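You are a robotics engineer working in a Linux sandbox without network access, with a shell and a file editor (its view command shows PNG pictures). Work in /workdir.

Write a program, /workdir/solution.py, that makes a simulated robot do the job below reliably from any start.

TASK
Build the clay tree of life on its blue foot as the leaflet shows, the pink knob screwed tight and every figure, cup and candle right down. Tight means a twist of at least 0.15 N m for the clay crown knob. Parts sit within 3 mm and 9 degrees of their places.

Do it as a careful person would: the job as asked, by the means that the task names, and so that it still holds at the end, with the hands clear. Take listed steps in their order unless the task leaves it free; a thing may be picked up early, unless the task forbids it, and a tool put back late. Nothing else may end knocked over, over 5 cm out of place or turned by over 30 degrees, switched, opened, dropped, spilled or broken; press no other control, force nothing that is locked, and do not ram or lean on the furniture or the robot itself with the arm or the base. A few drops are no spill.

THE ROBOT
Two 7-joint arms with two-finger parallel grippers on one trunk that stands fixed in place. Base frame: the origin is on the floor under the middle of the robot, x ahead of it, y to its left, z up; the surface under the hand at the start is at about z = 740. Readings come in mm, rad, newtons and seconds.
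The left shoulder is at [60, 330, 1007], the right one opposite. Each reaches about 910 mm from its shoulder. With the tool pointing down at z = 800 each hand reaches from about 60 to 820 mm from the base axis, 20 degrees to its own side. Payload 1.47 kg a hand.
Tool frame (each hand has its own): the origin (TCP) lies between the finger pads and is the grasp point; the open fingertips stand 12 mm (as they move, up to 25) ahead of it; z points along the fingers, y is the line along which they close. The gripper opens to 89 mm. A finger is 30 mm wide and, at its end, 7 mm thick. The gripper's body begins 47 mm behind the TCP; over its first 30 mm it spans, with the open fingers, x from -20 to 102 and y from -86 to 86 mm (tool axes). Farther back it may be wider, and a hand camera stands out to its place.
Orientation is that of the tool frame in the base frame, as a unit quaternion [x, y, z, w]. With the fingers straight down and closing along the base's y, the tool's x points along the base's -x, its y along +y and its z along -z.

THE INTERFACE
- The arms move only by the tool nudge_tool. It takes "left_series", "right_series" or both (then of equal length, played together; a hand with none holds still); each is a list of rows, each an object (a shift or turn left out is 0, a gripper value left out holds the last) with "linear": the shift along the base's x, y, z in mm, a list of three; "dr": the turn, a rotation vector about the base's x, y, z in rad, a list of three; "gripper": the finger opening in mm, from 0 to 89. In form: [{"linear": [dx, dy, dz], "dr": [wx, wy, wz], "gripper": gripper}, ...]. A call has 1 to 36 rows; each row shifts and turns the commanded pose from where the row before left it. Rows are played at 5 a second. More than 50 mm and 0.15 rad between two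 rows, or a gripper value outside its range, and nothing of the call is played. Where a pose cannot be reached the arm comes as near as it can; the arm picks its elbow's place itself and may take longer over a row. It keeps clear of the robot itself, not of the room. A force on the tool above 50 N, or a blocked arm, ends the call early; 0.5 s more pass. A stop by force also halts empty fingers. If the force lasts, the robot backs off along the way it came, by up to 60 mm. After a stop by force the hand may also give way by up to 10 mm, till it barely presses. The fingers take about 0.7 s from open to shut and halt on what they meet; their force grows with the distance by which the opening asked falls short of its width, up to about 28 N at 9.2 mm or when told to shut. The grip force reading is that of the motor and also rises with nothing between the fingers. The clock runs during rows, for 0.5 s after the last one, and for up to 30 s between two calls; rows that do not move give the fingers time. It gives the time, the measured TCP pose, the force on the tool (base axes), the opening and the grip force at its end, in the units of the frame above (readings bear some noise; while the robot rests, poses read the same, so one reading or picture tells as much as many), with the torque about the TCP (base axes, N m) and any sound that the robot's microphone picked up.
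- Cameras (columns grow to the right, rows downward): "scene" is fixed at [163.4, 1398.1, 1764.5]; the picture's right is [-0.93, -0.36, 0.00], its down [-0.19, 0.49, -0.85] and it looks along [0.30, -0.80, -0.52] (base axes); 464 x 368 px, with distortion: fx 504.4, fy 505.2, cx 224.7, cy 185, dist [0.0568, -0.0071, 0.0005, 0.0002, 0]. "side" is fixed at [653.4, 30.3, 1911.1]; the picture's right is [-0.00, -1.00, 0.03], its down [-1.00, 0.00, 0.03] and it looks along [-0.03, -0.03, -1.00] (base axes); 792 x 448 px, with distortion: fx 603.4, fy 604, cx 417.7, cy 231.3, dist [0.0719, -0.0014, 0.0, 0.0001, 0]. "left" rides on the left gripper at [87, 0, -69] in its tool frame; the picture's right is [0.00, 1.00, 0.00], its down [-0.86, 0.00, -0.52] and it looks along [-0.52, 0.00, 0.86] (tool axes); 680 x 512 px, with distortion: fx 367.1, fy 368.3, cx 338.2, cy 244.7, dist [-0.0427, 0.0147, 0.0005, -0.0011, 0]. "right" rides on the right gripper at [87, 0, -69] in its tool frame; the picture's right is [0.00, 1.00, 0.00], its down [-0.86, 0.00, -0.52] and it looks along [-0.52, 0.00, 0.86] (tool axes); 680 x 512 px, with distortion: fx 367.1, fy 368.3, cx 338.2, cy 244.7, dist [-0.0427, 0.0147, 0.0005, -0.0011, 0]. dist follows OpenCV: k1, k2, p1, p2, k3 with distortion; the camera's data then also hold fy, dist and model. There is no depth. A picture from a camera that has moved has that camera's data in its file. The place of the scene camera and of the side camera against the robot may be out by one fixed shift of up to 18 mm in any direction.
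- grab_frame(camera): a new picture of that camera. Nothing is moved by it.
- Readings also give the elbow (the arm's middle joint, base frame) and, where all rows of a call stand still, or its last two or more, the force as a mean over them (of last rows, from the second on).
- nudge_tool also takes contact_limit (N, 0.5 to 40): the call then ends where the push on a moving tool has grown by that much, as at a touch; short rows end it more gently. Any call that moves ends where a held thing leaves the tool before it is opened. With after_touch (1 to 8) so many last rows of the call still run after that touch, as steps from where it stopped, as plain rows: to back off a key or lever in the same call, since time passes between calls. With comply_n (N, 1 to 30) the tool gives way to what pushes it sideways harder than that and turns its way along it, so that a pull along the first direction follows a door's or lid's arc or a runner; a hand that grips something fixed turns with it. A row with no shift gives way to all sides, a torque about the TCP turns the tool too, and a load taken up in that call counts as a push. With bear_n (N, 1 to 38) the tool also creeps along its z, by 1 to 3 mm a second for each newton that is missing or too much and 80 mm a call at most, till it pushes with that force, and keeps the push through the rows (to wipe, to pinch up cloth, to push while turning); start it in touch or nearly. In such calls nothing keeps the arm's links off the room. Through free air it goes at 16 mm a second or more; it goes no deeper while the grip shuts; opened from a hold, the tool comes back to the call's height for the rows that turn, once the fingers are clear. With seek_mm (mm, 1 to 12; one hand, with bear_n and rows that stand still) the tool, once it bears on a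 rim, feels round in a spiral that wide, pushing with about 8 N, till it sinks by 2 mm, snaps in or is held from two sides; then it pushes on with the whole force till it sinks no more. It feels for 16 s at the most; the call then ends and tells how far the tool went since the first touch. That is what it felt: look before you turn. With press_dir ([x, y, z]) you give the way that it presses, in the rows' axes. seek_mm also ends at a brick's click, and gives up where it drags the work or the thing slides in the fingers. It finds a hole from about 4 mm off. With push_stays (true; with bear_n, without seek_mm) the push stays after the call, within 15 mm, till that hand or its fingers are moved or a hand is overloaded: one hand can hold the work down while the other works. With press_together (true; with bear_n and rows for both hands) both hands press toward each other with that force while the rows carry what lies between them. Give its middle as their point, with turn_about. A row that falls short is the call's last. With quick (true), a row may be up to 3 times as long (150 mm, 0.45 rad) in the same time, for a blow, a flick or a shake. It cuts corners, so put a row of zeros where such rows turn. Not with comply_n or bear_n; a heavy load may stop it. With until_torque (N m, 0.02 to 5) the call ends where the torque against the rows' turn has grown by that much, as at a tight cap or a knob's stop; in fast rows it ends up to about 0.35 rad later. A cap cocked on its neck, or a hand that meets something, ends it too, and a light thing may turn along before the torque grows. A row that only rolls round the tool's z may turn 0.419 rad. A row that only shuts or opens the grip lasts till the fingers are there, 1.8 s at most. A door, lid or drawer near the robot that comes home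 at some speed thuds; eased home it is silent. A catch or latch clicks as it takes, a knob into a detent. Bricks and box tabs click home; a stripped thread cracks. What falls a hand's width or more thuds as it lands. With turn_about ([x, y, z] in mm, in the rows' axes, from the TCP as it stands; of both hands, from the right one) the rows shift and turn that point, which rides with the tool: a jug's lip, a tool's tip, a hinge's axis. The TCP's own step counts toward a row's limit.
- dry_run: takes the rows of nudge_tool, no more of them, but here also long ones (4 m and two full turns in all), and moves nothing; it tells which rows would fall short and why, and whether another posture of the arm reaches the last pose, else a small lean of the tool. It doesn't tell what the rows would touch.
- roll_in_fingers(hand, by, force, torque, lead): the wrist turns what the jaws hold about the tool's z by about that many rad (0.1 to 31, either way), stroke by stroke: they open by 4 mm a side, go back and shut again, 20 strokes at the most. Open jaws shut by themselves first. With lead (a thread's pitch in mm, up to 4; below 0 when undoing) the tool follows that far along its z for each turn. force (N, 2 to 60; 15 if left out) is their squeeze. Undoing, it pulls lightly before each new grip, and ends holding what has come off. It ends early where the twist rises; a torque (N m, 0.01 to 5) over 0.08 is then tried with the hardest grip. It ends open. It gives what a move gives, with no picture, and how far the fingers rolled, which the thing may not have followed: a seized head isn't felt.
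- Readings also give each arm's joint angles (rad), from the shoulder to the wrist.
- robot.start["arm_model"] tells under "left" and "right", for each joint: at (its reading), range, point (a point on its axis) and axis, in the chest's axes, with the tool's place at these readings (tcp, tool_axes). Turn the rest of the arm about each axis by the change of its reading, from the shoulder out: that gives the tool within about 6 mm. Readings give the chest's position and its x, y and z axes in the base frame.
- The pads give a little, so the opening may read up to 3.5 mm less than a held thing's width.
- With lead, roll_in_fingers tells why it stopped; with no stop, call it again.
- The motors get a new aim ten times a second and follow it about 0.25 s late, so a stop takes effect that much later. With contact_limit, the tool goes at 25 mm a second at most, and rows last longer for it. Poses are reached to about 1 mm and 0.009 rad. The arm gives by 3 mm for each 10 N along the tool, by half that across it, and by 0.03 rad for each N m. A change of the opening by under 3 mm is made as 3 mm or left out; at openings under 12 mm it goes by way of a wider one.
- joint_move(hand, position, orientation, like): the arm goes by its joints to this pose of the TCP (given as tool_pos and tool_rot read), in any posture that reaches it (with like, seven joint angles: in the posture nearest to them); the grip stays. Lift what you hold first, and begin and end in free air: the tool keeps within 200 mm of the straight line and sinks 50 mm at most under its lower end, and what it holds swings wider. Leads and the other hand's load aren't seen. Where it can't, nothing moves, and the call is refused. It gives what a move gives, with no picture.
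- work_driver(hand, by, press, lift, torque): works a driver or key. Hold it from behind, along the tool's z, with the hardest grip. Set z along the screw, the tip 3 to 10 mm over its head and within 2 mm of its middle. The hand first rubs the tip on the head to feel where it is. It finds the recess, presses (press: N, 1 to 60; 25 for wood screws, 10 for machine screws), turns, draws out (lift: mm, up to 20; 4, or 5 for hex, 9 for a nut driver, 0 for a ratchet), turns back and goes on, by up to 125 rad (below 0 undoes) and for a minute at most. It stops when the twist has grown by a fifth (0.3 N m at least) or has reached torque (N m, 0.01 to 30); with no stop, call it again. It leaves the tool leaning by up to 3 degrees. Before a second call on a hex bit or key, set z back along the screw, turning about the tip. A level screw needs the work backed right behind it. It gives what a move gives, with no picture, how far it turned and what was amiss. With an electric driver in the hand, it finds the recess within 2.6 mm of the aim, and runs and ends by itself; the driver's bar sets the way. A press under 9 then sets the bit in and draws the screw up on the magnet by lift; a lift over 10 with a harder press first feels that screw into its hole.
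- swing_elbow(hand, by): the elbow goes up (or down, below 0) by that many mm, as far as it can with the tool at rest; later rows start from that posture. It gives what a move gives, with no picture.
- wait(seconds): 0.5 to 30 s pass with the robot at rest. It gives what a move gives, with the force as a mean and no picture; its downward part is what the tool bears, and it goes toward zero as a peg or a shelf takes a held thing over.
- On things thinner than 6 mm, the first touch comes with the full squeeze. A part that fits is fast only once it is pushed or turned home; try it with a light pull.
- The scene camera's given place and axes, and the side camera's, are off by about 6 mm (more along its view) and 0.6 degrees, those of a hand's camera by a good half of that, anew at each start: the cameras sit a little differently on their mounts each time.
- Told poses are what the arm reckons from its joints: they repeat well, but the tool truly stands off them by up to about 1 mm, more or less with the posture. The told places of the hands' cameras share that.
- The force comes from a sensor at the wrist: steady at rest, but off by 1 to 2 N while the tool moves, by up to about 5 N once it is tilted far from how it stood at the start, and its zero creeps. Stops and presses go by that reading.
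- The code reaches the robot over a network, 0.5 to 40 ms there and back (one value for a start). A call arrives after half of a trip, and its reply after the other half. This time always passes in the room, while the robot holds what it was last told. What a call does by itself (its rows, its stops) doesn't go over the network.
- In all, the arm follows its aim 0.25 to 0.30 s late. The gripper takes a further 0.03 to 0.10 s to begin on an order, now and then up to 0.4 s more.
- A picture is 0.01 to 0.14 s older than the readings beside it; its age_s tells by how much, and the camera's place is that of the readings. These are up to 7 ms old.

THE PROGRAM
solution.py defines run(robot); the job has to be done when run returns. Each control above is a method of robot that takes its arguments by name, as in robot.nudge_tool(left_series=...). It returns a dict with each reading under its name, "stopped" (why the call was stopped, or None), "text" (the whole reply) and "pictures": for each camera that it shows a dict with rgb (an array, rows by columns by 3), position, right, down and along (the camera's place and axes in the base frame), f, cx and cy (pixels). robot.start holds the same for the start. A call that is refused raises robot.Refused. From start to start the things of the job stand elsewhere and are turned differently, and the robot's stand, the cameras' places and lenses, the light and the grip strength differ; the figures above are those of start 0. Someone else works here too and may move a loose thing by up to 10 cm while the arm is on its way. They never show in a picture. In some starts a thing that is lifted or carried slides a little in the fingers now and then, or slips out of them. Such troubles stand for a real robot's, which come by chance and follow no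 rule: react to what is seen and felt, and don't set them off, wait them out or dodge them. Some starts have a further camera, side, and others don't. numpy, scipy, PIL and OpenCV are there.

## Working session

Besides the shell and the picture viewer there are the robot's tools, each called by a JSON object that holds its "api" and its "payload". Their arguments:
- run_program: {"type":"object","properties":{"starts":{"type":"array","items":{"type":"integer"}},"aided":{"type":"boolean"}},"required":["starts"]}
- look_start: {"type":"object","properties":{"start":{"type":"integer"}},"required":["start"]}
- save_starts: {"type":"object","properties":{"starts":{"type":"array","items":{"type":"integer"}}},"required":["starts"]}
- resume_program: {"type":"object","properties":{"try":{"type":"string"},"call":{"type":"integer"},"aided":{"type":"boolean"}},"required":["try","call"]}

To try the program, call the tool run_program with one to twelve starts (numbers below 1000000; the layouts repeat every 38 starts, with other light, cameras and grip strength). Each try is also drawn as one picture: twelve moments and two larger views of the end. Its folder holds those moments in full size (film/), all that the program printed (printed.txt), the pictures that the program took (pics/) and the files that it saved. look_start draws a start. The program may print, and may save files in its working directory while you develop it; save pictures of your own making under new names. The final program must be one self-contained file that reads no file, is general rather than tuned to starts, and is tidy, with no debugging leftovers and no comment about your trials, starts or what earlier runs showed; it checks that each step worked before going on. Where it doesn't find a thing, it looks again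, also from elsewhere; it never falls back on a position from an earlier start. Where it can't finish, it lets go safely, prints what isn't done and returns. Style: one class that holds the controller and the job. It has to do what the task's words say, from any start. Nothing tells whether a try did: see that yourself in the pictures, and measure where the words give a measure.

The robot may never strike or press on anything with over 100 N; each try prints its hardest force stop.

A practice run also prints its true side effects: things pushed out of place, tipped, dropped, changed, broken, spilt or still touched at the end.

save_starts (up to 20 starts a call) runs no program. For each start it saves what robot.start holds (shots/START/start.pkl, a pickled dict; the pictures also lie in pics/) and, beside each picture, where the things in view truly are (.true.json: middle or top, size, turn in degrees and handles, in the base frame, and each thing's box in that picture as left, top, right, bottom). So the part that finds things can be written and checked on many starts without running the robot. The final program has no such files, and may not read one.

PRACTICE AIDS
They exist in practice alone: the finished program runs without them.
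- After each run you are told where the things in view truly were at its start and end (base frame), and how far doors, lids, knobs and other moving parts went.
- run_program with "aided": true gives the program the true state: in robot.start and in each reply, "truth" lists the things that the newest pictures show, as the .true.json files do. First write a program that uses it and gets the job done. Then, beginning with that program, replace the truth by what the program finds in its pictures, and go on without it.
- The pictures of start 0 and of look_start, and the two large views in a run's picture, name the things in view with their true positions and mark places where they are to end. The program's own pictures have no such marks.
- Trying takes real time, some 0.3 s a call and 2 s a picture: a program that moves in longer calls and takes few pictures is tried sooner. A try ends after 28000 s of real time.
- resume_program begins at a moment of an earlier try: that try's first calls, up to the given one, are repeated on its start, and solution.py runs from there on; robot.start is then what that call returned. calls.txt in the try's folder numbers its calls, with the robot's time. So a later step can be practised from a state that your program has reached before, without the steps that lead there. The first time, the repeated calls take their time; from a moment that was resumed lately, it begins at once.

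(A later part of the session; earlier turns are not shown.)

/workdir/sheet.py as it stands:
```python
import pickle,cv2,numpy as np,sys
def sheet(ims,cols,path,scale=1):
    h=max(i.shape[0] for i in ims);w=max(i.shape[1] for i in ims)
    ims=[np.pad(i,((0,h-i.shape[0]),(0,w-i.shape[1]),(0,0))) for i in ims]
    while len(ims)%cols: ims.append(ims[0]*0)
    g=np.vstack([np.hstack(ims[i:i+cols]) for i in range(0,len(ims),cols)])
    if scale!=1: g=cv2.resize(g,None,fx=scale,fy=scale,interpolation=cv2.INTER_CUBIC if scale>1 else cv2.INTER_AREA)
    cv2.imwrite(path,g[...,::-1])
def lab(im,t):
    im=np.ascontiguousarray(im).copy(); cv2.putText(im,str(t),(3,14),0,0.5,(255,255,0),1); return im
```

```bash
cd /workdir && cat src/d_vision.py src/e_find.py
```

```text
# ---------------------------------------------------------------- pictures

def colour_features(rgb):
    logs = np.log(np.asarray(rgb, np.float32) + 8)
    return np.stack([logs[..., 0] - logs[..., 1], logs[..., 2] - logs[..., 1],
                     np.log(np.mean(rgb, -1) + 8)], -1)


def colour_table():
    """For each of 64 x 64 x 64 colours, the chance of each paint."""
    grid = np.stack(np.meshgrid(*[np.arange(64) * 4 + 1.5] * 3, indexing="ij"), -1)
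    features = colour_features(grid.reshape(-1, 3))
    chances = np.full((len(features), len(COLOURS)), 1e-5, np.float32)
    for name, weight, mean, (a, b, c, d, e, f) in PALETTE:
        spread = np.array([[a, 0, 0], [b, c, 0], [d, e, f]])
        away = ((features - mean) @ np.linalg.inv(spread).T) ** 2
        chances[:, COLOURS.index(name)] += weight / (a * c * f) * (1 + away.sum(1) / 8) ** -5.5
    return chances / chances.sum(1, keepdims=True)


CHANCES = colour_table()


def chances_of(rgb):
    cell = np.clip(rgb, 0, 255).astype(np.int32) >> 2
    return CHANCES[(cell[..., 0] << 12) + (cell[..., 1] << 6) + cell[..., 2]]


def straightened(picture):
    """The picture without lens distortion, and its focal length and centre."""
    f, cx, cy = picture["f"], picture["cx"], picture["cy"]
    lens = np.array([[f, 0, cx], [0, picture.get("fy", f), cy], [0, 0, 1]])
    ideal = np.array([[f, 0, cx], [0, f, cy], [0, 0, 1]])
    maps = cv2.initUndistortRectifyMap(lens, np.array(picture.get("dist", np.zeros(5)), float), None,
                                       ideal, picture["rgb"].shape[1::-1], cv2.CV_32FC1)
    rgb = cv2.remap(np.float32(picture["rgb"]), *maps, cv2.INTER_CUBIC, borderMode=cv2.BORDER_REPLICATE)
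    return np.clip(rgb, 0, 255), f, np.array([cx, cy])


def camera_pose(picture):
    axes = np.column_stack([picture["right"], picture["down"], picture["along"]])
    return pose(picture["position"], Rotation.from_matrix(axes).as_matrix())


def wood_gain(rgb):
    """Factors that bring the table's colour in this picture to the palette's."""
    pixels = rgb[::3, ::3].reshape(-1, 3)
    features = colour_features(pixels)
    centre = colour_features(WOOD)[:2]
    for width in (0.16, 0.08, 0.05):
        wood = (np.abs(features[:, :2] - centre).max(1) < width) & (pixels[:, 1] > 45)
        if wood.sum() < 200:
            return np.ones(3)
        centre = np.median(features[wood, :2], 0)
    return WOOD / np.median(pixels[wood], 0)


def project(view, points):
    local = apply(inverse(view.pose), points)
    return local[..., :2] / np.maximum(local[..., 2:], 1) * view.f + view.centre


def rays(view, pixels):
    local = np.column_stack([(np.reshape(pixels, (-1, 2)) - view.centre) / view.f,
                             np.ones(np.size(pixels) // 2)])
    return local @ view.pose[:3, :3].T / np.linalg.norm(local, axis=1, keepdims=True)


def at_height(view, pixel, height):
    direction = rays(view, pixel)[0]
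    return view.pose[:3, 3] + direction * (height - view.pose[2, 3]) / min(direction[2], -1e-3)


def in_picture(view, pixels, margin=0):
    return ((pixels >= margin) & (pixels <= np.array(view.rgb.shape[1::-1]) - 1 - margin)).all(-1)


def sample(image, pixels):
    pixels = np.float32(pixels)
    return cv2.remap(image, pixels[..., 0], pixels[..., 1], cv2.INTER_LINEAR,
                     borderMode=cv2.BORDER_REPLICATE)


def first_hit(view, bodies, pixels):
    """Depth and colour (-1: nothing) of what the posed bodies show at these pixels."""
    directions = rays(view, pixels)
    depth = np.full(len(directions), np.inf)
    colour = np.full(len(directions), -1)
    for solids, place in bodies:
        reach, index = cast(solids, apply(inverse(place), view.pose[:3, 3]), directions @ place[:3, :3])
        nearer = reach < depth
        depth[nearer] = reach[nearer]
        colour[nearer] = np.array([piece.colour for piece in solids])[index[nearer]]
    return depth, colour


def outline(view, solids, place, others=(), spacing=2.0):
    """Visible colour edges of a posed body: points, outward image normals, inner colours."""
    points, normals, colours = [], [], []
    for piece in solids:
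        corners = apply(place, piece.points)
        if apply(inverse(view.pose), corners)[:, 2].min() < 20:
            continue
        pixels = project(view, corners)
        ring = cv2.convexHull(np.float32(pixels), returnPoints=False).ravel()
        ring = np.append(ring, ring[0])
        sides = np.diff(pixels[ring], axis=0)
        lengths = np.linalg.norm(sides, axis=1) + 1e-9
        ends = np.cumsum(lengths)
        along = np.arange(spacing / 2, ends[-1], max(spacing, ends[-1] / 300))
        side = np.searchsorted(ends, along)
        share = (1 - (ends[side] - along) / lengths[side])[:, None]
        points.append(corners[ring[side]] * (1 - share) + corners[ring[side + 1]] * share)
        normals.append(sides[side, ::-1] * (1, -1) / lengths[side, None])
        colours.append(np.full(len(side), piece.colour))
    if not points:
        return np.zeros((0, 3)), np.zeros((0, 2)), np.zeros(0, int)
    points, normals, colours = map(np.concatenate, (points, normals, colours))
    pixels = project(view, points)
    probes = np.concatenate([pixels + normals * step for step in (-1.0, 0.7, 2.2)])
    depth, seen = (a.reshape(3, -1) for a in first_hit(view, [(solids, place)], probes))
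    own = np.linalg.norm(points - view.pose[:3, 3], axis=1)
    keep = in_picture(view, pixels, 6) & (seen[0] == colours) & (seen[1:] != colours).all(0)
    keep &= depth[1] > own - 1.5
    depth, seen = (a.reshape(3, -1) for a in first_hit(view, others, probes))
    keep &= (depth > own).all(0) & (seen[1:] != colours).all(0)
    return points[keep], normals[keep], colours[keep]


def find_edges(view, points, normals, colours, reach):
    """How far along its normal each outline point's edge lies in the picture, and how clearly."""
    steps = np.arange(-reach - 2, reach + 2.01, 0.5)
    profile = sample(view.rgb, project(view, points)[:, None] + normals[:, None] * steps[:, None])
    inside = np.take_along_axis(chances_of(profile), colours[:, None, None], 2)[..., 0]
    slope = np.linalg.norm(profile[:, 5:-3] - profile[:, 3:-5], axis=2)
    drop = np.clip((inside[:, :-8] + inside[:, 1:-7] - inside[:, 7:-1] - inside[:, 8:]) / 2, 0, 1)
    steps = steps[4:-4]
    peak = np.zeros(slope.shape, bool)
    peak[:, 1:-1] = (slope[:, 1:-1] >= slope[:, :-2]) & (slope[:, 1:-1] >= slope[:, 2:])
    merit = peak * drop * np.minimum(slope / 12, 1)
    best = np.clip((merit * np.exp(-(steps / reach) ** 2)).argmax(1), 1, len(steps) - 2)
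    rows = np.arange(len(best))
    before, top, after = (slope[rows, best + k] for k in (-1, 0, 1))
    fine = np.clip(0.25 * (after - before) / np.maximum(2 * top - before - after, 1e-6), -0.25, 0.25)
    return steps[best] + fine, merit[rows, best]


def edge_terms(view, solids, place, others, reach, centre, spacing=2.0):
    """Edge offsets, their weights and their slopes against a move of the body about centre."""
    points, normals, colours = outline(view, solids, place, others, spacing)
    if not len(points):
        return np.zeros(0), np.zeros(0), np.zeros((0, 6))
    offsets, merit = find_edges(view, points, normals, colours, reach)
    local = apply(inverse(view.pose), points)
    pull = np.column_stack([normals, -(normals * local[:, :2]).sum(1) / local[:, 2]])
    pull = (pull * view.f / local[:, 2:]) @ view.pose[:3, :3].T
    return offsets, merit, np.column_stack([pull, np.cross(points - centre, pull)])


# ---------------------------------------------------------------- finding things

def spread_directions(count):
    height = 1 - (2 * np.arange(count) + 1) / count
    around = np.arange(count) * np.pi * (3 - 5 ** 0.5)
    return np.column_stack([np.cos(around), np.sin(around), 0 * height]) * np.sqrt(1 - height ** 2)[:, None] \
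        + np.outer(height, Z)


DIRECTIONS = spread_directions(300)


def develop(view, rgb):
    view.rgb = np.float32(rgb)
    cell = np.clip(cv2.GaussianBlur(view.rgb, (0, 0), 0.7), 0, 255).astype(np.int32) >> 2
    view.cell = (cell[..., 0] << 12) + (cell[..., 1] << 6) + cell[..., 2]


def make_view(picture, place, gain, fingers):
    rgb, f, centre = straightened(picture)
    view = Record(f=f, centre=centre, pose=place, fingers=fingers)
    develop(view, rgb * gain)
    view.hidden = silhouette(view, fingers, 3)
    return view


def silhouette(view, bodies, grow=0):
    mask = np.zeros(view.rgb.shape[:2], np.uint8)
    for solids, place in bodies:
        for piece in solids:
            corners = apply(place, piece.points)
            if apply(inverse(view.pose), corners)[:, 2].min() > 5:
                cv2.fillConvexPoly(mask, cv2.convexHull(np.int32(project(view, corners).round())), 1)
    return cv2.dilate(mask, np.ones((2 * grow + 1, 2 * grow + 1), np.uint8)) > 0


def seen_from(view, frame):
    """The same view, with places counted from another frame."""
    back = inverse(frame)
    return Record(**{**vars(view), "pose": back @ view.pose,
                     "fingers": [(solids, back @ place) for solids, place in view.fingers]})


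def pixels_of(view, points):
    """Rows and columns of the points, and whether they are in open view."""
    pixels = project(view, points)
    inside = in_picture(view, pixels)
    columns, rows = np.moveaxis(np.where(inside[..., None], pixels + 0.5, 0).astype(int), -1, 0)
    return rows, columns, inside & ~view.hidden[rows, columns]


def look_of(sort, direction):
    """Evenly spread points on and just round the kind as seen from one of the DIRECTIONS."""
    if direction not in sort.looks:
        frame = pose(sort.centre + DIRECTIONS[direction] * 3000) @ aligning(Z, -DIRECTIONS[direction])
        flat = apply(inverse(frame), sort.corners)[:, :2]
        step = np.sqrt(np.ptp(flat, axis=0).prod() / 400)
        lines = (np.arange(a - 2.5 * step, b + 3 * step, step) for a, b in zip(flat.min(0), flat.max(0)))
        grid = np.stack(np.meshgrid(*lines, [3000.0]), -1).reshape(-1, 3) @ frame[:3, :3].T
        grid /= np.linalg.norm(grid, axis=1, keepdims=True)
        depth, index = cast(sort.solids, frame[:3, 3], grid)
        hit = np.flatnonzero(index >= 0)
        gap, nearest = cKDTree(3000 * grid[hit]).query(3000 * grid)
        keep = (gap == 0) | (gap > 1.2 * step) & (gap < 2.5 * step)
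        source = hit[nearest[keep]]
        sort.looks[direction] = Record(
            points=frame[:3, 3] + grid[keep] * depth[source, None], inside=gap[keep] == 0, area=step ** 2,
            colours=np.array([piece.colour for piece in sort.solids])[index[source]])
    return sort.looks[direction]


def agreement(sort, places, views, ground=0.0, others=()):
    """For each pose: the area whose colour is right less the area where it is wrong, and the area seen."""
    places = np.asarray(places)
    gain, area = np.zeros((2, len(places)))
    centres = places[:, :3, :3] @ sort.centre + places[:, :3, 3]
    for view in views:
        toward = np.einsum("nji,nj->ni", places[:, :3, :3], view.pose[:3, 3] - centres)
        nearest = (toward @ DIRECTIONS.T).argmax(1)
        for direction in np.unique(nearest):
            look, group = look_of(sort, direction), nearest == direction
            world = look.points @ places[group, :3, :3].transpose(0, 2, 1) + places[group, None, :3, 3]
            rows, columns, open_ = pixels_of(view, world)
            open_ &= world[..., 2] > ground - np.where(look.inside, 0.5, 50)
            if others:
                depth = first_hit(view, others, project(view, world))[0].reshape(open_.shape)
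                open_ &= depth > np.linalg.norm(world - view.pose[:3, 3], axis=2) - np.where(look.inside, 1.5, 6)
            chance = CHANCES[view.cell[rows, columns], look.colours]
            gain[group] += look.area * (np.where(look.inside, 2 * chance - 1, -1.5 * chance) * open_).sum(1)
            area[group] += look.area * (open_ & look.inside).sum(1)
    return gain / len(views), area / len(views)


def climb(sort, places, views, ground, moves, scales):
    """Moves each pose for as long as that makes it agree better with the views."""
    places = np.array(places)
    rows = np.arange(len(places))
    for scale in scales:
        steps = [np.zeros(6)] + [way * scale * np.array(move, float) for move in moves for way in (-1, 1)]
        centres = places[:, :3, :3] @ sort.centre + places[:, :3, 3]
        tries = np.array([[moved(place, step, centre) for step in steps] for place, centre in zip(places, centres)])
        gain = agreement(sort, tries.reshape(-1, 4, 4), views, ground)[0].reshape(len(places), -1)
        places, best = tries[rows, gain.argmax(1)], gain.max(1)
    return places[np.argsort(-best)]


def fit(sort, place, views, freedom, others=(), reaches=(5, 3, 2, 2), ground=None):
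    """Lays the outline on the pictures' edges; freedom holds the pose's spread in mm and degrees."""
    start, centre = place, apply(place, sort.centre)
    firmness = 1 / np.r_[freedom[:3], np.radians(freedom[3:])] ** 2
    for reach in reaches:
        middle = apply(place, sort.centre)
        terms = [edge_terms(view, sort.solids, place, [*view.fingers, *others], reach, middle) for view in views]
        offsets, merit, slopes = (np.concatenate(column) for column in zip(*terms))
        drift = np.r_[middle - centre, rotation_between(start, place)]
        prior, pull = np.diag(firmness), -firmness * drift
        if ground is not None:
            corners = apply(place, sort.corners)
            lowest = corners[corners[:, 2].argmin()]
            row = np.r_[Z, np.cross(lowest - middle, Z)]
            prior, pull = prior + np.outer(row, row), pull + row * (ground - lowest[2])
        step = np.zeros(6)
        for width in (reach, reach / 2, reach / 3):
            weights = 0.5 * merit / (1 + ((offsets - slopes @ step) / width) ** 2) ** 2
            normal = slopes.T @ (slopes * weights[:, None]) + prior
            step = np.linalg.solve(normal, slopes.T @ (weights * offsets) + pull)
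        place = moved(place, step, middle)
    matched = (merit > 0.2) & (np.abs(offsets - slopes @ step) < 1.2)
    gain, area = (value[0] for value in agreement(sort, [place], views, others=others))
    return Record(kind=sort, pose=place, edges=matched.sum() / max(len(matched), 20), gain=gain,
                  colour=gain / max(area, 1), area=area)


def best_views(views, point, count):
    """The nearest views that have the point in open sight."""
    around = point + np.array([(0, 0, 0), (12, 0, 0), (-12, 0, 0), (0, 12, 0), (0, -12, 0)])
    views = [view for view in views if pixels_of(view, around)[2].all()]
    return sorted(views, key=lambda view: np.linalg.norm(view.pose[:3, 3] - point))[:count]


def claims(view, things):
    """For each pixel, one bit for each paint that known things account for there."""
    bits = np.zeros(view.rgb.shape[:2], np.int32)
    for thing in things:
        for colour in {piece.colour for piece in thing.kind.solids}:
            pieces = [piece for piece in thing.kind.solids if piece.colour == colour]
            bits[silhouette(view, [(pieces, thing.pose)], 2)] |= -1 if thing.kind.name == "leaflet" else 1 << colour
    return bits


def colour_maps(views, grid, heights, known=()):
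    """How well the views agree on each paint at the points of a level grid, at each height."""
    total = np.zeros((len(heights), *grid.shape[:2], len(COLOURS)), np.float32)
    count = np.full((*total.shape[:3], 1), 0.2, np.float32)
    for view in views:
        bits = claims(view, known)
        for level, height in enumerate(heights):
            rows, columns, open_ = pixels_of(view, np.dstack([grid, np.full(grid.shape[:2], height)]))
            rows, columns = rows[open_], columns[open_]
            free = ~bits[rows, columns, None] >> np.arange(len(COLOURS)) & 1
            total[level, open_] += CHANCES[view.cell[rows, columns]] * free
            count[level, open_] += 1
    return total / count


def level_grid(low, high):
    return np.stack(np.meshgrid(*(np.arange(a, b, 4.0) for a, b in zip(low, high)), indexing="ij"), -1)


def table_outline(views, height):
    """The corners of the largest stretch of wood in front of the robot."""
    grid = level_grid((100, -900), (1300, 900))
    wood = colour_maps(views, grid, [height])[0][..., [COLOURS.index("table"), COLOURS.index("rack")]].sum(-1) > 0.6
    _, labels, sizes, _ = cv2.connectedComponentsWithStats(cv2.erode(np.uint8(wood), np.ones((3, 3))))
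    top = np.float32(grid[labels == 1 + sizes[1:, cv2.CC_STAT_AREA].argmax()])
    return cv2.boxPoints(cv2.minAreaRect(top))


def inset(corners, point):
    """How far the point lies inside the outline."""
    return cv2.pointPolygonTest(corners, (float(point[0]), float(point[1])), True)


def spots(sort, grid, maps, table):
    """Places on the table where the kind's key colour gathers."""
    blur = 1.5 if sort.size < 60 else 3 if "bough" in sort.name else 10
    strength = np.max([cv2.GaussianBlur(level, (0, 0), blur) - cv2.GaussianBlur(level, (0, 0), 4 * blur)
                       for level in maps[..., sort.key].sum(-1)], 0)
    reach = int(4 * blur) | 1
    peaks = (strength >= cv2.dilate(strength, np.ones((reach, reach)))) & (strength > 0.1)
    found = grid[peaks][np.argsort(-strength[peaks])]
    return [spot for spot in found if inset(table.corners, spot) > 5][:4 * sort.count + 8]


def attitudes(sort, tilt):
    """Ways in which the kind may stand or lie at this tilt."""
    period = max(sort.period, 1)
    if tilt % 180 == 0:
        return [turn(X, tilt) @ turn(Z, yaw) for yaw in range(0, period, 10)]
    return [turn(Z, yaw) @ turn(Y, tilt) @ turn(Z, roll) for roll in range(0, period, 45) for yaw in range(0, 360, 20)]


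def sight_line(sort, view, point):
    """The direction in which the view has the kind's key colour, close to the point."""
    pixel = project(view, point)
    radius = min(sort.size, 60) * view.f / np.linalg.norm(point - view.pose[:3, 3])
    offsets = np.stack(np.meshgrid(*[np.linspace(-radius, radius, 25)] * 2), -1).reshape(-1, 2)
    offsets = offsets[np.linalg.norm(offsets, axis=1) <= radius]
    for _ in range(3):
        near = np.clip(pixel + offsets, 0, np.array(view.cell.shape[::-1]) - 1).astype(int)
        weights = CHANCES[view.cell[near[:, 1], near[:, 0]]][:, sort.key].sum(1) + 1e-6
        pixel = pixel + weights @ offsets / weights.sum()
    return rays(view, pixel)[0]


def resting(sort, attitude, origin, direction, ground):
    """The pose in which the kind rests on the ground with its centre on a line."""
    centre = apply(attitude, sort.centre)
    height = ground + centre[2] - (sort.corners @ attitude[2, :3]).min()
    return pose(origin + direction * (height - origin[2]) / direction[2] - centre) @ attitude


def locate(sort, spot, views, table, others):
    """The best reading of the views as a thing of this kind at about this spot, or None."""
    middle = np.r_[spot[:2], table.height + 22]
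    views = best_views(views, middle, 4)
    if not views:
        return None
    on_rack = sort.size < 60 and any((np.abs(apply(inverse(other.pose), middle)[:2]) < (108, 68)).all()
                                     for other in others if other.kind.name == "rack")
    ground = table.height + RACK_TOP * on_rack
    line = (views[0].pose[:3, 3], sight_line(sort, views[0], middle)) if sort.loose else (middle, Z)
    rests = [(tilt, ground) for tilt in sort.tilts or [0]] + [(0, ground - sort.stem)] * bool(on_rack and sort.stem)
    groups = [np.array([resting(sort, attitude, *line, level) for attitude in attitudes(sort, tilt)])
              for tilt, level in rests]
    places = np.concatenate([group[np.argsort(-agreement(sort, group, views, ground)[0])[:6]] for group in groups])
    stride = np.clip(sort.size / 12, 2.5, 12)
    moves = [(stride, 0, 0, 0, 0, 0), (0, stride, 0, 0, 0, 0), (0, 0, 0, 0, 0, stride / sort.size)]
    scales = (3, 2, 2, 1, 1, 0.5, 0.5) if sort.loose else (6, 4, 4, 2, 2, 2, 1, 1, 1, 0.5)
    places = climb(sort, places, views, ground, moves, scales)
    gain, area = agreement(sort, places, views, ground)
    if gain[0] <= 0.15 * area[0]:
        return None
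    starts, found, bodies = [], [], bodies_of(others)
    for place in places[gain > 0.75 * gain[0]]:
        if len(starts) < 4 and all(difference(sort, place, other) > 25 for other in starts):
            starts.append(place)
            if abs(place[2, 2]) > 0.999:
                found.append(fit(sort, place, views, (8, 8, 0.05, 0.02, 0.02, 15), bodies, (8, 5, 3, 2, 2)))
            else:
                found.append(fit(sort, place, views, (6, 6, 6, 20, 20, 20), bodies, (5, 4, 3, 2, 2), ground))
    return max(found, key=merit_of)


def difference(sort, a, b):
    """Degrees by which two poses of the kind look turned."""
    lean = angle(a[:3, 2], b[:3, 2])
    if not sort.period:
        return lean
    righted = aligning(b[:3, 2], a[:3, 2]) @ b
    return max(lean, abs(wrap(heading(a[:3, :3].T @ righted[:3, 0]), sort.period)))


def merit_of(thing):
    return thing.gain * (0.3 + thing.edges) * (1.08 if thing.pose[2, 2] > 0.999 else 1)


def centre_of(thing):
    return apply(thing.pose, thing.kind.centre)


def bodies_of(things):
    return [(thing.kind.solids, thing.pose) for thing in things]


def overlap(a, b):
    """Whether two readings claim the same room."""
    small, large = sorted((a, b), key=lambda thing: thing.kind.size)
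    if np.linalg.norm(centre_of(a) - centre_of(b)) > small.kind.size + large.kind.size:
        return False
    points = apply(inverse(large.pose) @ small.pose, small.kind.skin)
    inside = np.any([(points @ piece.normals.T + piece.offsets).max(1) < 1.5 for piece in large.kind.solids], 0)
    return inside.mean() > (0.45 if large.kind.name == "rack" and small.kind.loose else 0.2)


def detect(views, table, wanted, known=()):
    """Up to the wanted number of things of each kind, apart from those that are known."""
    grid = level_grid(table.corners.min(0) - 20, table.corners.max(0) + 20)
    things = list(known)
    for names in (["foot", "rack", "leaflet"], ["wide bough"], ["narrow bough"],
                  [name for name, sort in KINDS.items() if sort.loose]):
        sorts = [KINDS[name] for name in names if wanted.get(name)]
        if not sorts:
            continue
        maps = colour_maps(views, grid, table.height + np.array([10, 22, 34, 46]), things)
        readings = [locate(sort, spot, views, table, things)
                    for sort in sorts for spot in spots(sort, grid, maps, table)]
        for thing in sorted(filter(None, readings), key=merit_of, reverse=True):
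            room = wanted[thing.kind.name] - sum(other.kind is thing.kind for other in things[len(known):])
            if room and thing.edges > (0.42 if thing.kind.loose else 0.2) and not any(overlap(thing, other) for other in things):
                things.append(thing)
    return things[len(known):]


def calibrate(shots, things, reaches):
    """The move of a hand camera, in its own axes, that lays its fingers and the upright things on its pictures.

    Returns that move and how far the table lies above where the things were taken to stand."""
    spread = np.r_[4, 4, 4, np.radians([0.5] * 3), 2, np.tile([3, 3, 0.05], len(things))]
    values = np.zeros(len(spread))
    for reach in reaches:
        mount, rows = moved(np.eye(4), values[:6], np.zeros(3)), []
        places = [moved(thing.pose, np.r_[x, y, values[6], 0, 0, yaw], thing.pose[:3, 3])
                  for thing, (x, y, yaw) in zip(things, values[7:].reshape(-1, 3))]
        bodies = [(thing.kind.solids, place) for thing, place in zip(things, places)]
        for shot in shots:
            view = Record(**{**vars(shot), "pose": shot.pose @ mount})
            targets = [(FINGER, place, [(KNUCKLE, place)], None) for _, place in view.fingers]
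            targets += [(*body, view.fingers + bodies[:k] + bodies[k + 1:], 7 + 3 * k) for k, body in enumerate(bodies)]
            for solids, place, others, column in targets:
                offsets, merit, slopes = edge_terms(view, solids, place, others, reach, place[:3, 3], 4.0)
                row = np.zeros((len(offsets), len(spread)))
                about_lens = slopes[:, 3:] + np.cross(place[:3, 3] - view.pose[:3, 3], slopes[:, :3])
                row[:, :3], row[:, 3:6] = -slopes[:, :3] @ view.pose[:3, :3], -about_lens @ view.pose[:3, :3]
                if column:
                    row[:, [column, column + 1, 6, column + 2]] = slopes[:, [0, 1, 2, 5]]
                rows.append((offsets, merit * (1 if column else 0.2), row))
        offsets, merit, slopes = (np.concatenate(column) for column in zip(*rows))
        step = np.zeros(len(spread))
        for width in (reach, reach / 2, reach / 3):
            weights = merit / (1 + ((offsets - slopes @ step) / width) ** 2) ** 2
            step = np.linalg.solve(slopes.T @ (slopes * weights[:, None]) + np.diag(spread ** -2),
                                   slopes.T @ (weights * offsets) - values / spread ** 2)
        values += step
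    return moved(np.eye(4), values[:6], np.zeros(3)), values[6]
```

```bash
cd /workdir && cat src/f_arm.py src/g_grips.py src/h_job.py
```

```text
# ---------------------------------------------------------------- the arms

DOWN = pose(axes=np.diag([1.0, -1.0, -1.0]))


def arm_model(start, hand):
    chest = pose(start["chest position"], np.transpose(start["chest axes"]))
    model = start["arm_model"][hand]
    axes = Rotation.from_matrix(np.transpose(model["tool_axes"])).as_matrix()
    low, high = np.transpose(model["range"])
    return Record(at=np.array(model["at"]), low=low + 0.08, high=high - 0.08, points=apply(chest, model["point"]),
                  axes=np.array([unit(chest[:3, :3] @ axis) for axis in model["axis"]]),
                  tool=chest @ pose(model["tcp"], axes), shoulder=apply(chest, model["point"][0]))


def forward(arm, angles):
    """The tool's pose and each joint's point and axis at these joint angles."""
    axes, offset = np.eye(3), np.zeros(3)
    points, pivots = np.empty((2, 7, 3))
    for k, change in enumerate(angles - arm.at):
        points[k], pivots[k] = axes @ arm.points[k] + offset, axes @ arm.axes[k]
        axes = axes @ spin(arm.axes[k] * change)
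        offset = points[k] - axes @ arm.points[k]
    return pose(offset, axes) @ arm.tool, points, pivots


def solve(arm, goal, angles):
    """Joint angles near the given ones, with the elbow up, that bring the tool to the goal; or None."""
    angles = np.clip(angles, arm.low, arm.high)
    for attempt in range(30):
        tool, points, pivots = forward(arm, angles)
        error = np.r_[(goal[:3, 3] - tool[:3, 3]) / 300, cv2.Rodrigues(goal[:3, :3] @ tool[:3, :3].T)[0].ravel()]
        if error @ error < 4e-6:
            return angles
        slopes = np.r_[np.cross(pivots, tool[:3, 3] - points).T / 300, pivots.T]
        drift = np.array([0, 0, -0.2 * angles[2] * (attempt < 8), 0, 0, 0, 0])
        step = drift + slopes.T @ np.linalg.solve(slopes @ slopes.T + 2e-3 * np.eye(6), error - slopes @ drift)
        angles = np.clip(angles + step * min(1, 0.5 / np.abs(step).max()), arm.low, arm.high)
    return None


def posture(arm, goal):
    """Joint angles for the goal in the arm's plain posture, or None."""
    wrist = apply(goal, (0, 0, -247)) - arm.shoulder
    if np.linalg.norm(wrist) > 722:
        return None
    stretch = np.clip(np.linalg.norm(wrist) / 720, 0.4, 0.95)
    angles = np.array([np.radians(heading(wrist)) * np.sign(arm.axes[0, 2]), 2.2 * stretch - 1.4, 0,
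                       3.5 - 2.6 * stretch, 0, 1.0, 0])
    tool = forward(arm, angles)[0]
    twist = heading(goal[:3, :3].T @ aligning(tool[:3, 2], goal[:3, 2])[:3, :3] @ tool[:3, 0])
    angles[6] = -np.radians(twist) * np.sign(arm.axes[6] @ arm.tool[:3, 2])
    return solve(arm, goal, angles)


# ---------------------------------------------------------------- room to move

def hull(solids):
    """The solids' face planes side by side, for quick gaps."""
    return Record(normals=np.concatenate([piece.normals for piece in solids]).T,
                  offsets=np.concatenate([piece.offsets for piece in solids]),
                  starts=np.cumsum([0] + [len(piece.offsets) for piece in solids[:-1]]),
                  corners=np.concatenate([piece.points for piece in solids]), solids=solids)


def gaps(shape, points):
    """At least how far each point lies outside the shape."""
    return np.maximum.reduceat(points @ shape.normals + shape.offsets, shape.starts, axis=1).min(1)


@functools.cache
def gripper(width):
    tip, half = finger_reach(width), width / 2
    finger = [rounded(16, tip - 41.3, tip, 3.9, half, half + 6.9),
              box((-8.2, 8.2), (half + 6.9, half + 13.8), (tip - 50, tip - 9.4)),
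              box((-15, 15), (half + 3, half + 19), (tip - 39,)) + box((-15, 15), (14, 45), (-85,))
              + box((-7, 7), (half + 39,), (tip - 58, tip - 68))]
    trunk = [box((-22, 29), (-52, 52), (-45,)) + box((-38, 38), (-52, 52), (-150,)),
             slab([(30, -130), (30, -117), (82, -87), (87, -96)], -6, 6),
             slab([(73, -78), (87, -99), (112, -85), (98, -63)], -14, 14),
             box((-58, -25), (-17, 17), (-119, -80)), box((-10, 10), (-54, 54), (-174, -154)),
             lathe([(38, -150), (38, -297)], 8)]
    return hull([solid("dark", points, turn(Z, side)) for points in finger for side in (0, 180)]
                + [solid("white", points) for points in trunk])


@functools.cache
def gripper_skin(width):
    return np.concatenate([skin(gripper(width).solids[:4], 2.5), skin(gripper(width).solids[4:], 7)])


@functools.cache
def envelope(name):
    """A slightly coarse hull of a part, for carrying it past other things."""
    sort = KINDS[name]
    normals = spread_directions(40)
    piece = Record(normals=normals, offsets=-(sort.corners @ normals.T).max(0),
                   points=sort.corners[ConvexHull(sort.corners).vertices])
    return hull([piece])


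def cloud(points, floor=-np.inf):
    """Points to keep clear of, sorted into cubes of 30 mm, over a level floor."""
    points = np.concatenate([*points, np.full((1, 3), 1e4)])
    points = points[points[:, 2] > floor + 1]
    cubes = np.floor(points / 30).astype(int)
    _, first, cube = np.unique(cubes @ (1, 1000, 1000000), return_index=True, return_inverse=True)
    return Record(points=points, cube=cube, centres=(cubes[first] + 0.5) * 30, floor=floor)


def clearance(shape, place, obstacles, enough):
    """The gap between a posed shape and the obstacles, up to enough."""
    back = inverse(place)
    near = gaps(shape, apply(back, obstacles.centres)) < enough + 26
    gap = min(enough, (shape.corners @ place[2, :3]).min() + place[2, 3] - obstacles.floor)
    if near.any():
        gap = min(gap, gaps(shape, apply(back, obstacles.points[near[obstacles.cube]])).min())
    return gap


def limb_points(arm, angles):
    """Points along the forearm and wrist, each within 52 mm of the arm's skin."""
    tool, joints, _ = forward(arm, angles)
    return np.concatenate([np.linspace(joints[3], joints[5], 10), np.linspace(joints[5], apply(tool, (0, 0, -247)), 3)])


def limb_clearance(arm, angles, obstacles):
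    limb = limb_points(arm, angles)
    points = obstacles.centres[obstacles.centres[:, 2] > limb[:, 2].min() - 150]
    return min(np.linalg.norm(points[:, None] - limb, axis=2).min() - 15, limb[:, 2].min() - obstacles.floor) - 52


# ---------------------------------------------------------------- paths

def length(a, b):
    """The size of a move in mm, with a turn counted by the row's limits."""
    return max(distance(a, b), 330 * np.linalg.norm(rotation_between(a, b)))


def between(start, end):
    count = int(np.ceil(length(start, end) / 20 - 1e-3))
    return [start] + [blend(start, end, k / count) for k in range(1, count + 1)]


def swung(arm, first, last, start, end):
    """A straight move that rolls the hand the way round that its wrist can go."""
    lean = aligning(start[:3, 2], end[:3, 2])
    roll = heading((lean @ start)[:3, :3].T @ end[:3, 0])
    unrolled = solve(arm, end @ turn(Z, -roll) @ np.eye(4), first)
    if unrolled is None:
        unrolled = first
    needed = np.degrees(last[6] - unrolled[6]) * np.sign(arm.axes[6] @ arm.tool[:3, 2])
    roll = needed + wrap(roll - needed)
    upright = end @ turn(Z, -roll)
    count = int(np.ceil(max(distance(start, end), 5.8 * (abs(roll) + angle(start[:3, 2], end[:3, 2]))) / 20 - 1e-3))
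    return [start] + [blend(start, upright, k / count) @ turn(Z, roll * k / count) for k in range(1, count + 1)]


def eased(path, stride):
    """Poses along the path, one for each row, that start and end slowly."""
    along = np.cumsum([0] + [length(a, b) + 1e-6 for a, b in zip(path, path[1:])])
    pace = [1.0]
    while sum(pace) * stride < along[-1] * 1.02 or len(pace) < min(3, along[-1] / 6):
        count = len(pace) + 1
        pace = [min(1, 0.4 * (k + 1), 0.4 * (count - k)) for k in range(count)]
    places = np.interp(np.cumsum(pace) / sum(pace) * along[-1], along, np.arange(len(path)))
    return [blend(path[int(min(place, len(path) - 2))], path[int(min(place, len(path) - 2)) + 1],
                  place - int(min(place, len(path) - 2))) for place in places]
# ---------------------------------------------------------------- grips

def across(height, width, x=0.0):
    return (x, -width / 2, height), (x, width / 2, height)


def along(height, width):
    return (-width / 2, 0, height), (width / 2, 0, height)


# Where the two pads may touch each part, and how much less such a grip is to be trusted.
PINCHES = {
    "marigold": [(across(14, 34), 0), (across(-7.5, 6.8), 1)],
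    "cup": [(across(16.5, 24.8), 0), (across(6.2, 35.6), 1.5), (across(-7.5, 6.8), 1)],
    "bird": [(across(16.7, 21), 0), (((-19.6, 0, 27.5), (20.6, 0, 29.2)), 2),
             (((-1, 0, -13), (10, 0, 35.6)), 4), (((1, 0, -13), (-14.2, 0, 33.5)), 4),
             (across(-7.5, 6.8), 1), (along(-7.5, 6.8), 1)],
    "sun": [(across(33, 11), 0), (along(33, 56.8), 2), (((-24.6, 0, 47.2), (24.6, 0, 18.8)), 3),
            (across(-7.5, 6.8), 1), (along(-7.5, 6.8), 1)],
    "long candle": [(across(58, 13.7), 0), (across(45, 13.7), 0.3)],
    "short candle": [(across(39, 13.7), 0), (across(30, 13.7), 0.3)],
    "short bead": [(across(11, 41.2), 0)],
    "tall bead": [(across(22, 41.4), 0)],
    "knob": [(across(26, 21.6), 0), (across(9, 35.2), 0.3)],
    "wide bough": [(across(12, 17.5, 45), 0), (across(12, 17.5, 62), 1), (across(12, 44.6), 0.5)],
    "narrow bough": [(across(12, 44.6), 0), (across(12, 17.6, 42), 0.3)],
}
SLACK = 10


def spins(sort):
    """Turns about its own axis after which the part offers the same grips."""
    return np.array([turn(Z, degrees) for degrees in range(0, 360, sort.period if sort.period > 30 else 15)])


@functools.cache
def grips(name):
    """The ways to hold a part: each with the tool's pose in the part's frame, the width and a cost."""
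    sort, found = KINDS[name], []
    body = cloud([sort.skin])
    for number, ((a, b), cost) in enumerate(PINCHES[name]):
        middle, width = np.add(a, b) / 2, round(np.linalg.norm(np.subtract(b, a)))
        y = unit(np.subtract(b, a))
        x = unit(np.cross(y, Z))
        line = pose(middle, np.column_stack([x, y, np.cross(x, y)]))
        lopsided = sort.period == 360 or np.abs(np.r_[middle[:2], y[2]]).max() > 0.1
        for flip, tilt, depth, aside in itertools.product((0, 180)[:1 + lopsided], range(-170, 181, 10),
                                                          (4.5, 7, 10, 15), (0, -5.5, 5.5, -11, 11)):
            tool = line @ turn(Z, flip) @ turn(Y, -tilt) @ DOWN @ shift(-aside, 0, depth - finger_reach(width))
            if clearance(gripper(width + 3), tool, body, 2) > 1.1:
                hold = min(depth - 1.5, 15 - abs(aside), 8)
                found.append(Record(tool=tool, width=width, pinch=number, point=middle,
                                    cost=cost + (8 - hold) ** 2 / 14 + abs(aside) / 40 + abs(depth - 10) / 40))
    return found


def tightness(gap):
    return (10 - gap) ** 2 / 35


def strain(arm, tools):
    """A quick cost of tool poses by their lean and reach; infinite for those that are out of the question."""
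    lean = np.degrees(np.arccos(np.clip(-tools[..., 2, 2], -1, 1)))
    wrist = tools[..., :3, 3] - 247 * tools[..., :3, 2] - arm.shoulder
    reach = np.linalg.norm(wrist, axis=-1)
    inward = -(tools[..., :2, 0] * wrist[..., :2]).sum(-1) / np.linalg.norm(wrist[..., :2], axis=-1)
    cost = (lean / 45) ** 2 + (np.maximum(reach - 650, 0) / 55) ** 2 + np.maximum(inward - 0.7, 0) * 2
    return np.where((lean < 82) & (reach < 715), cost, np.inf)


def way_in(tool):
    """The direction from which open fingers come to this pose: from above, in the plane of the pads."""
    return unit(Z - tool[:3, 1] * tool[2, 1])


def access(arm, sort, grip, place, rise, obstacles):
    """Whether the grip can be used on the part at this place, coming or going by rise: a cost and an opening."""
    tool = place @ grip.tool
    way, gap = way_in(tool), 10
    for height in (0, 6, *np.arange(14, rise + 14, 14)):
        gap = min(gap, clearance(gripper(grip.width), shift(z=height) @ tool, obstacles, 10))
        if gap < 1:
            return None
    body = apply(inverse(tool), sort.skin)
    steps = (0, 6, 14, 24, 36, 50)
    for opening in sorted({grip.width + SLACK, min(89, max(grip.width, round(2 * np.abs(body[:, 1]).max())) + SLACK)}):
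        if all(gaps(gripper(opening), body - step * way @ tool[:3, :3]).min() > 1.5 for step in steps):
            break
    else:
        return None
    for step in steps:
        gap = min(gap, clearance(gripper(opening), pose(step * way) @ tool, obstacles, 10))
        if gap < 1:
            return None
    for pose_ in (tool, shift(z=rise) @ tool):
        angles = posture(arm, pose_)
        if angles is None or abs(angles[6]) > 2.8 or limb_clearance(arm, angles, obstacles) < 12:
            return None
    return Record(cost=tightness(gap), opening=opening, gap=gap, place=place, tool=tool, grip=grip)


class_free = None


def chooser(arm, sort, options, places, rise, obstacles):
    """For each grip a lower bound of its cost at any of the places, and a function for its best use there."""
    tools = np.asarray(places)[None] @ np.array([grip.tool for grip in options])[:, None]
    costs = strain(arm, tools)
    for row, grip in enumerate(options):
        lowest = (tools[row, :, 2, :3] @ gripper(grip.width).corners.T).min(1) + tools[row, :, 2, 3] - obstacles.floor
        costs[row] += np.where(lowest < 1, np.inf, tightness(np.minimum(lowest, 10)))
        costs[row] -= 0
    floors = costs - strain(arm, tools)

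    @functools.cache
    def best(row):
        found = None
        for column in np.argsort(costs[row]):
            if not costs[row, column] < (found.cost - 0.3 if found else np.inf):
                break
            use = access(arm, sort, options[row], places[column], rise, obstacles)
            if use:
                use.cost += costs[row, column] - floors[row, column]
                found = use if not found or use.cost < found.cost else found
        return found

    return Record(bounds=costs.min(1), best=best)
# ---------------------------------------------------------------- the robot at work

class Trouble(Exception):
    """A step that did not work and may be tried again."""


def other(hand):
    return HANDS[1 - HANDS.index(hand)]


class TreeBuilder:
    """Drives both arms and builds the tree."""

    def __init__(self, robot):
        self.robot = robot
        self.now = robot.start
        self.arms = {hand: arm_model(robot.start, hand) for hand in HANDS}
        self.mounts = {hand: np.eye(4) for hand in HANDS}
        self.gains = {}
        self.table = Record(height=740.0, corners=None)
        self.things = []
        self.held = {}
        self.aims = {hand: Record(pose=self.tool(hand), count=1) for hand in HANDS}

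    # -- readings

    def call(self, name, **arguments):
        self.now = getattr(self.robot, name)(**arguments)
        return self.now["stopped"]

    def tool(self, hand):
        return pose(self.now[f"{hand}_tool_pos"], Rotation.from_quat(self.now[f"{hand}_tool_rot"]).as_matrix())

    def angles(self, hand):
        return np.array(self.now[f"{hand}_joint angles"])

    def width(self, hand):
        return float(np.clip(self.now[f"{hand}_width"], 0, 89))

    def force(self, hand):
        return np.array(self.now[f"{hand}_wrist_force"])

    def side(self, hand):
        return np.sign(self.arms[hand].shoulder[1])

    # -- moving

    def play(self, hand, poses, opening=None, **options):
        """Moves the hand through the poses, one row each, and keeps track of the commanded pose."""
        aim = self.aims[hand]
        rows = [{"linear": (b[:3, 3] - a[:3, 3]).tolist(), "dr": rotation_between(a, b).tolist()}
                for a, b in zip([aim.pose, *poses], poses)]
        if opening is not None:
            rows[0]["gripper"] = float(np.clip(opening, 0, 89))
        for first in range(0, len(rows), 36):
            if self.call("nudge_tool", **{f"{hand}_series": rows[first:first + 36]}, **options):
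                break
        if self.now["stopped"] or "bear_n" in options or "comply_n" in options:
            self.reset_aim(hand)
        elif np.linalg.norm(self.force(hand)) < 3:
            aim.count = min(aim.count + 1, 6) if length(poses[-1], self.tool(hand)) < 3 else 1
            aim.pose = blend(poses[-1], self.tool(hand), 1 / aim.count)
        else:
            aim.pose = poses[-1]
        return self.now["stopped"]

    def reset_aim(self, hand):
        self.aims[hand] = Record(pose=self.tool(hand), count=1)

    def glide(self, hand, goal, stride=45.0, opening=None, **options):
        return self.play(hand, eased([self.aims[hand].pose, goal], stride), opening, **options)

    def jaws(self, hand, opening):
        self.call("nudge_tool", **{f"{hand}_series": [{"gripper": float(np.clip(opening, 0, 89))}]})

    def obstacles(self, hand=None, without=()):
        """All things at rest, and for a hand also the other arm with what it holds."""
        moving = [grip.thing for grip in self.held.values()]
        points = [apply(thing.pose, thing.kind.skin) for thing in self.things
                  if not any(thing is each for each in [*moving, *without])]
        if hand:
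            far = other(hand)
            points.append(apply(self.tool(far), gripper_skin(round(self.width(far)))))
            points.append((limb_points(self.arms[far], self.angles(far))[:, None] + 52 * spread_directions(24)).reshape(-1, 3))
        return cloud(points, self.table.height)

    def room(self, hand, tool, obstacles, enough):
        """The gap round the hand and its load at this pose."""
        gap = clearance(gripper(round(self.width(hand))), tool, obstacles, enough)
        if hand in self.held:
            grip = self.held[hand]
            gap = min(gap, clearance(envelope(grip.thing.kind.name), tool @ grip.part, obstacles, enough))
        return gap

    def route(self, hand, goal):
        """Stretches of poses that lead to the goal as low as is safe, or None."""
        arm, start, obstacles = self.arms[hand], self.aims[hand].pose, self.obstacles(hand)
        final = posture(arm, goal)
        if final is None:
            return None
        ends = [self.room(hand, end, obstacles, 22) - 2 for end in (start, goal)]
        low, high = sorted((start[2, 3], goal[2, 3]))
        for level, pull in [(None, 0)] + [(high + rise, pull) for rise in (0, 35, 70, 110, 160, 220, 290) for pull in (0, 110)]:
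            above = [end if level is None else pose(np.r_[end[:2, 3] + pull * unit((arm.shoulder - end[:3, 3])[:2]), level], end[:3, :3])
                     for end in (start, goal)]
            stretches = [between(start, above[0]), swung(arm, self.angles(hand), final, *above), between(above[1], goal)]
            if all(self.room(hand, tool, obstacles, 22)
                   >= min(20, *(gap + 0.3 * distance(tool, end) + 30 * np.linalg.norm(rotation_between(tool, end))
                                for gap, end in zip(ends, (start, goal))))
                   for stretch in stretches for tool in stretch) and self.follows(hand, sum(stretches, []), obstacles):
                return [stretch for stretch in stretches if len(stretch) > 1]
        return None

    def follows(self, hand, poses, obstacles):
        arm, angles = self.arms[hand], self.angles(hand)
        for tool in poses:
            angles = solve(arm, tool, angles)
            if angles is None or limb_clearance(arm, angles, obstacles) < 10:
                return False
        return True

    def travel(self, hand, goal):
        stretches = self.route(hand, goal)
        if stretches is None:
            raise Trouble("no free way for the hand")
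        for stretch in stretches:
            if self.play(hand, eased(stretch, 45), **{}):
                raise Trouble(f"the hand was stopped: {self.now['stopped']}")
            if distance(self.tool(hand), stretch[-1]) > 5 or np.linalg.norm(rotation_between(self.tool(hand), stretch[-1])) > 0.05:
                raise Trouble("the hand fell short")

    def park(self, hand):
        self.travel(hand, shift(330, 520 * self.side(hand), 1040) @ DOWN)

    # -- looking

    def look(self, hand):
        picture = self.robot.grab_frame(camera=hand)["pictures"][hand]
        if hand not in self.gains:
            self.gains[hand] = wood_gain(np.float32(picture["rgb"]))
        bodies = finger_bodies(self.tool(hand), self.width(hand))
        return make_view(picture, camera_pose(picture) @ self.mounts[hand], self.gains[hand], bodies)

    def remount(self, hand, views, things, reaches):
        change, rise = calibrate(views, things, reaches)
        self.mounts[hand] = self.mounts[hand] @ change
        for view in views:
            view.pose = view.pose @ change
            view.hidden = silhouette(view, view.fingers, 3)
        return rise

    def survey(self):
        """Looks over the table with both hands, sets their cameras right and finds all things."""
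        views = {hand: [] for hand in HANDS}
        for hand in HANDS:
            back = turn(Z, 180) @ DOWN
            self.glide(other(hand), shift(380, -480 * self.side(hand), 1060) @ back)
            for x, y in ((340, 480), (590, 480), (590, 270), (590, 60), (340, 60), (340, 270)):
                self.glide(hand, shift(x, y * self.side(hand), 1050) @ back)
                views[hand].append(self.look(hand))
            self.jaws(hand, 35)
            views[hand].append(self.look(hand))
            self.jaws(hand, 89)
            gain = np.median([wood_gain(view.rgb) for view in views[hand]], 0)
            self.gains[hand] = self.gains[hand] * gain
            for view in views[hand]:
                develop(view, view.rgb * gain)
            self.remount(hand, views[hand][-2:], [], (22, 14, 8, 4, 3, 2, 2))
            for view in views[hand][:-2]:
                view.pose = view.pose @ self.mounts[hand]
                view.hidden = silhouette(view, view.fingers, 3)
        every = views["left"] + views["right"]
        self.table.corners = table_outline(every, self.table.height)
        marks = detect(every, self.table, {"foot": 1, "rack": 2, "wide bough": 1, "narrow bough": 1})
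        self.table.height += np.mean([self.remount(hand, views[hand], marks, (4, 3, 2, 2)) for hand in HANDS])
        self.things = detect(every, self.table, {name: sort.count for name, sort in KINDS.items()})
        return every
```

```bash
cd /workdir && cat lib.py ex.py solution.py
```

```text
import glob,os,pickle,sys
def _load(upto):
    for f in sorted(glob.glob('/workdir/src/*.py')):
        if os.path.basename(f)[0]<=upto: exec(compile(open(f).read(),f,'exec'),globals())
_load(os.environ.get('UPTO','z'))
from sheet import sheet,lab
PAINT=np.array([(140,108,72),(90,40,40),(220,160,100),(255,100,0),(255,220,0),(0,200,200),(255,100,200),(220,0,0),(130,0,200),(0,180,0),(0,0,255),(255,255,255),(0,0,0)],np.uint8)
def mkview(p,gain=None):
    rgb,f,c=straightened(p); g=wood_gain(rgb) if gain is None else gain
    return Record(rgb=np.float32(rgb*g),f=f,centre=c,pose=camera_pose(p),gain=g)
def overlay(view,bodies,pad=12,size=420,edges=True,gamma=0.75,flip=True,others=()):
    px=np.concatenate([project(view,apply(T,s.points)) for S,T in bodies for s in S])
    H,W=view.rgb.shape[:2]
    lo=np.maximum(px.min(0)-pad,0);hi=np.minimum(px.max(0)+pad,[W,H])
    if (hi<=lo+2).any(): return np.zeros((size,size,3),np.uint8)
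    k=size/(hi-lo).max(); M=np.array([[k,0,-lo[0]*k],[0,k,-lo[1]*k]])
    im=cv2.warpAffine(np.uint8(255*(np.clip(view.rgb,0,255)/255)**gamma),M,tuple(np.int32((hi-lo)*k)),flags=cv2.INTER_CUBIC)
    if edges:
      for S,T in bodies:
        P,N,C=outline(view,S,T,[b for b in bodies if b[0] is not S or b[1] is not T]+list(others),spacing=max(0.7,5/k))
        for u in (project(view,P)-lo)*k: cv2.circle(im,tuple(np.int32(u*16)),12,(0,255,255),-1,cv2.LINE_AA,4)
    return im[::-1,::-1] if flip else im
# experiment helpers
from lib import *
np.set_printoptions(suppress=True,precision=1,linewidth=170)
def save(b,name='state.pkl'):
    pickle.dump(dict(mounts=b.mounts,gains=b.gains,table=b.table,things=[(t.kind.name,t.pose) for t in b.things]),open(name,'wb'))
def load(robot,path):
    b=TreeBuilder(robot); st=pickle.load(open('/workdir/shots/0/start.pkl','rb')) if 'arm_model' not in robot.start else robot.start
    d=pickle.load(open(path,'rb')); b.mounts,b.gains,b.table=d['mounts'],d['gains'],d['table']
    b.things=[Record(kind=KINDS[n],pose=P) for n,P in d['things']]; return b
def near(b,name,xy): return min((t for t in b.things if t.kind.name==name),key=lambda t:np.linalg.norm(t.pose[:2,3]-xy))
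def st(b,h,tag=''):
    n=b.now; print(f"{tag:10s}{b.tool(h)[:3,3]} F{b.force(h)} T{np.round(n[h+'_torque'],2).tolist()} w{n[h+'_width']} g{n[h+'_gripper_force']}",n['stopped'] or '')
def grip_pose(point,az,tilt,width,depth,lat=0):
    return pose(point)@turn(Z,az)@turn(Y,-tilt)@DOWN@shift(-lat,0,depth-finger_reach(width))
def eye(b,h,target,az,tilt,dist):
    R=turn(Z,az)@turn(Y,-tilt)@DOWN
    return pose(target)@R@shift(-87+0.52*dist,0,69-0.855*dist)
PICS=[]
def pic(v,bodies,tag='',edges=True,pad=25): PICS.append(lab(overlay(v,bodies,pad=pad,size=300,edges=edges,flip=False),tag))
def dump(cols=5): sheet(PICS,cols,'/workdir/tmp/a.png')
def relook(b,h,m,azs,tilt=0,dist=190):
    vs=[]
    for az in azs:
        b.travel(h,eye(b,h,centre_of(m),az,tilt,dist)); vs.append(b.look(h))
    t=locate(m.kind,centre_of(m),vs,b.table,[x for x in b.things if x is not m]); print('relook',m.kind.name,t.pose[:3,3],t.pose[:3,3]-m.pose[:3,3],round(angle(t.pose[:3,2],Z)),round(t.edges,2),round(t.colour,2)); m.pose=t.pose
    return vs
def safe(b,h,G,w,without=()):
    ob=b.obstacles(h,without); c=min(clearance(gripper(round(w)),shift(z=z)@G,ob,20) for z in (0,10,20,35,50)); print('clear',round(c,1),posture(b.arms[h],G) is not None); assert c>0.5
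def take(b,h,m,G,w,lift=60):
    safe(b,h,G,w+10); b.travel(h,shift(z=45)@G); b.jaws(h,w+10); b.glide(h,G,15); st(b,h,'down')
    b.jaws(h,0); st(b,h,'shut'); part=inverse(b.tool(h))@m.pose; part[1,3]-=apply(part,m.kind.centre*[0,0,1])[1]*0
    b.glide(h,shift(z=lift)@G,20); st(b,h,'lift'); b.held[h]=Record(thing=m,part=part); return part
import sys; sys.path.insert(0,'/workdir')
from ex import *
def run(robot):
    b=load(robot,'/workdir/runs/007_start0/state.pkl'); h='right'
    b.travel('right',shift(400,-130,1000)@turn(Z,-90)@DOWN); b.travel('left',eye(b,'left',(400,-130,1100),-90,110,300)); v=b.look('left'); T=b.tool('right')
    U,Zs=np.meshgrid(np.arange(-75,75,.5),np.arange(-190,-40,.5)); im=np.uint8(np.clip(sample(v.rgb,project(v,apply(T,np.dstack([U*0-57,U,Zs])))),0,255))
    for u in range(0,300,20): im[:6,u+10]=255; im[u,:6]=255
    PICS.append(im); b.park('left')
    foot=near(b,'foot',(650,-100)); m=near(b,'marigold',(541,-92))
    vs=relook(b,h,m,(-20,80))
    f=fit(foot.kind,foot.pose,vs,(3,3,.3,.05,.05,2)); foot.pose=f.pose
    part=take(b,h,m,grip_pose(apply(m.pose,(0,0,14)),-170,-20,34,10),34)
    sock=min((apply(foot.pose,(x,y,35)) for x in(-39,39) for y in(-39,39)),key=lambda p:p[0]+p[1])
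    goal=grip_pose(sock+(0,0,14),-135,-20,34,10); safe(b,h,goal,44)
    b.travel(h,shift(z=35)@goal); v=b.look(h); pic(v,bodies_of([foot])); print('goal',goal[:3,3])
    for dx in (0,1.2,2.4,3.6):
        g=shift(dx,0,0)@goal; b.glide(h,shift(z=18)@g); print('dx',dx)
        for z in (13,11,8,4,1,-1,-2.5):
            b.glide(h,shift(z=z)@g); st(b,h,f'  z{z}')
            if b.force(h)[2]>10: break
        pic(b.look(h),[(m.kind.solids,b.tool(h)@part)],dx)
        b.glide(h,shift(z=6)@g); st(b,h,'  pull');b.glide(h,shift(z=18)@g)
    dump()
```

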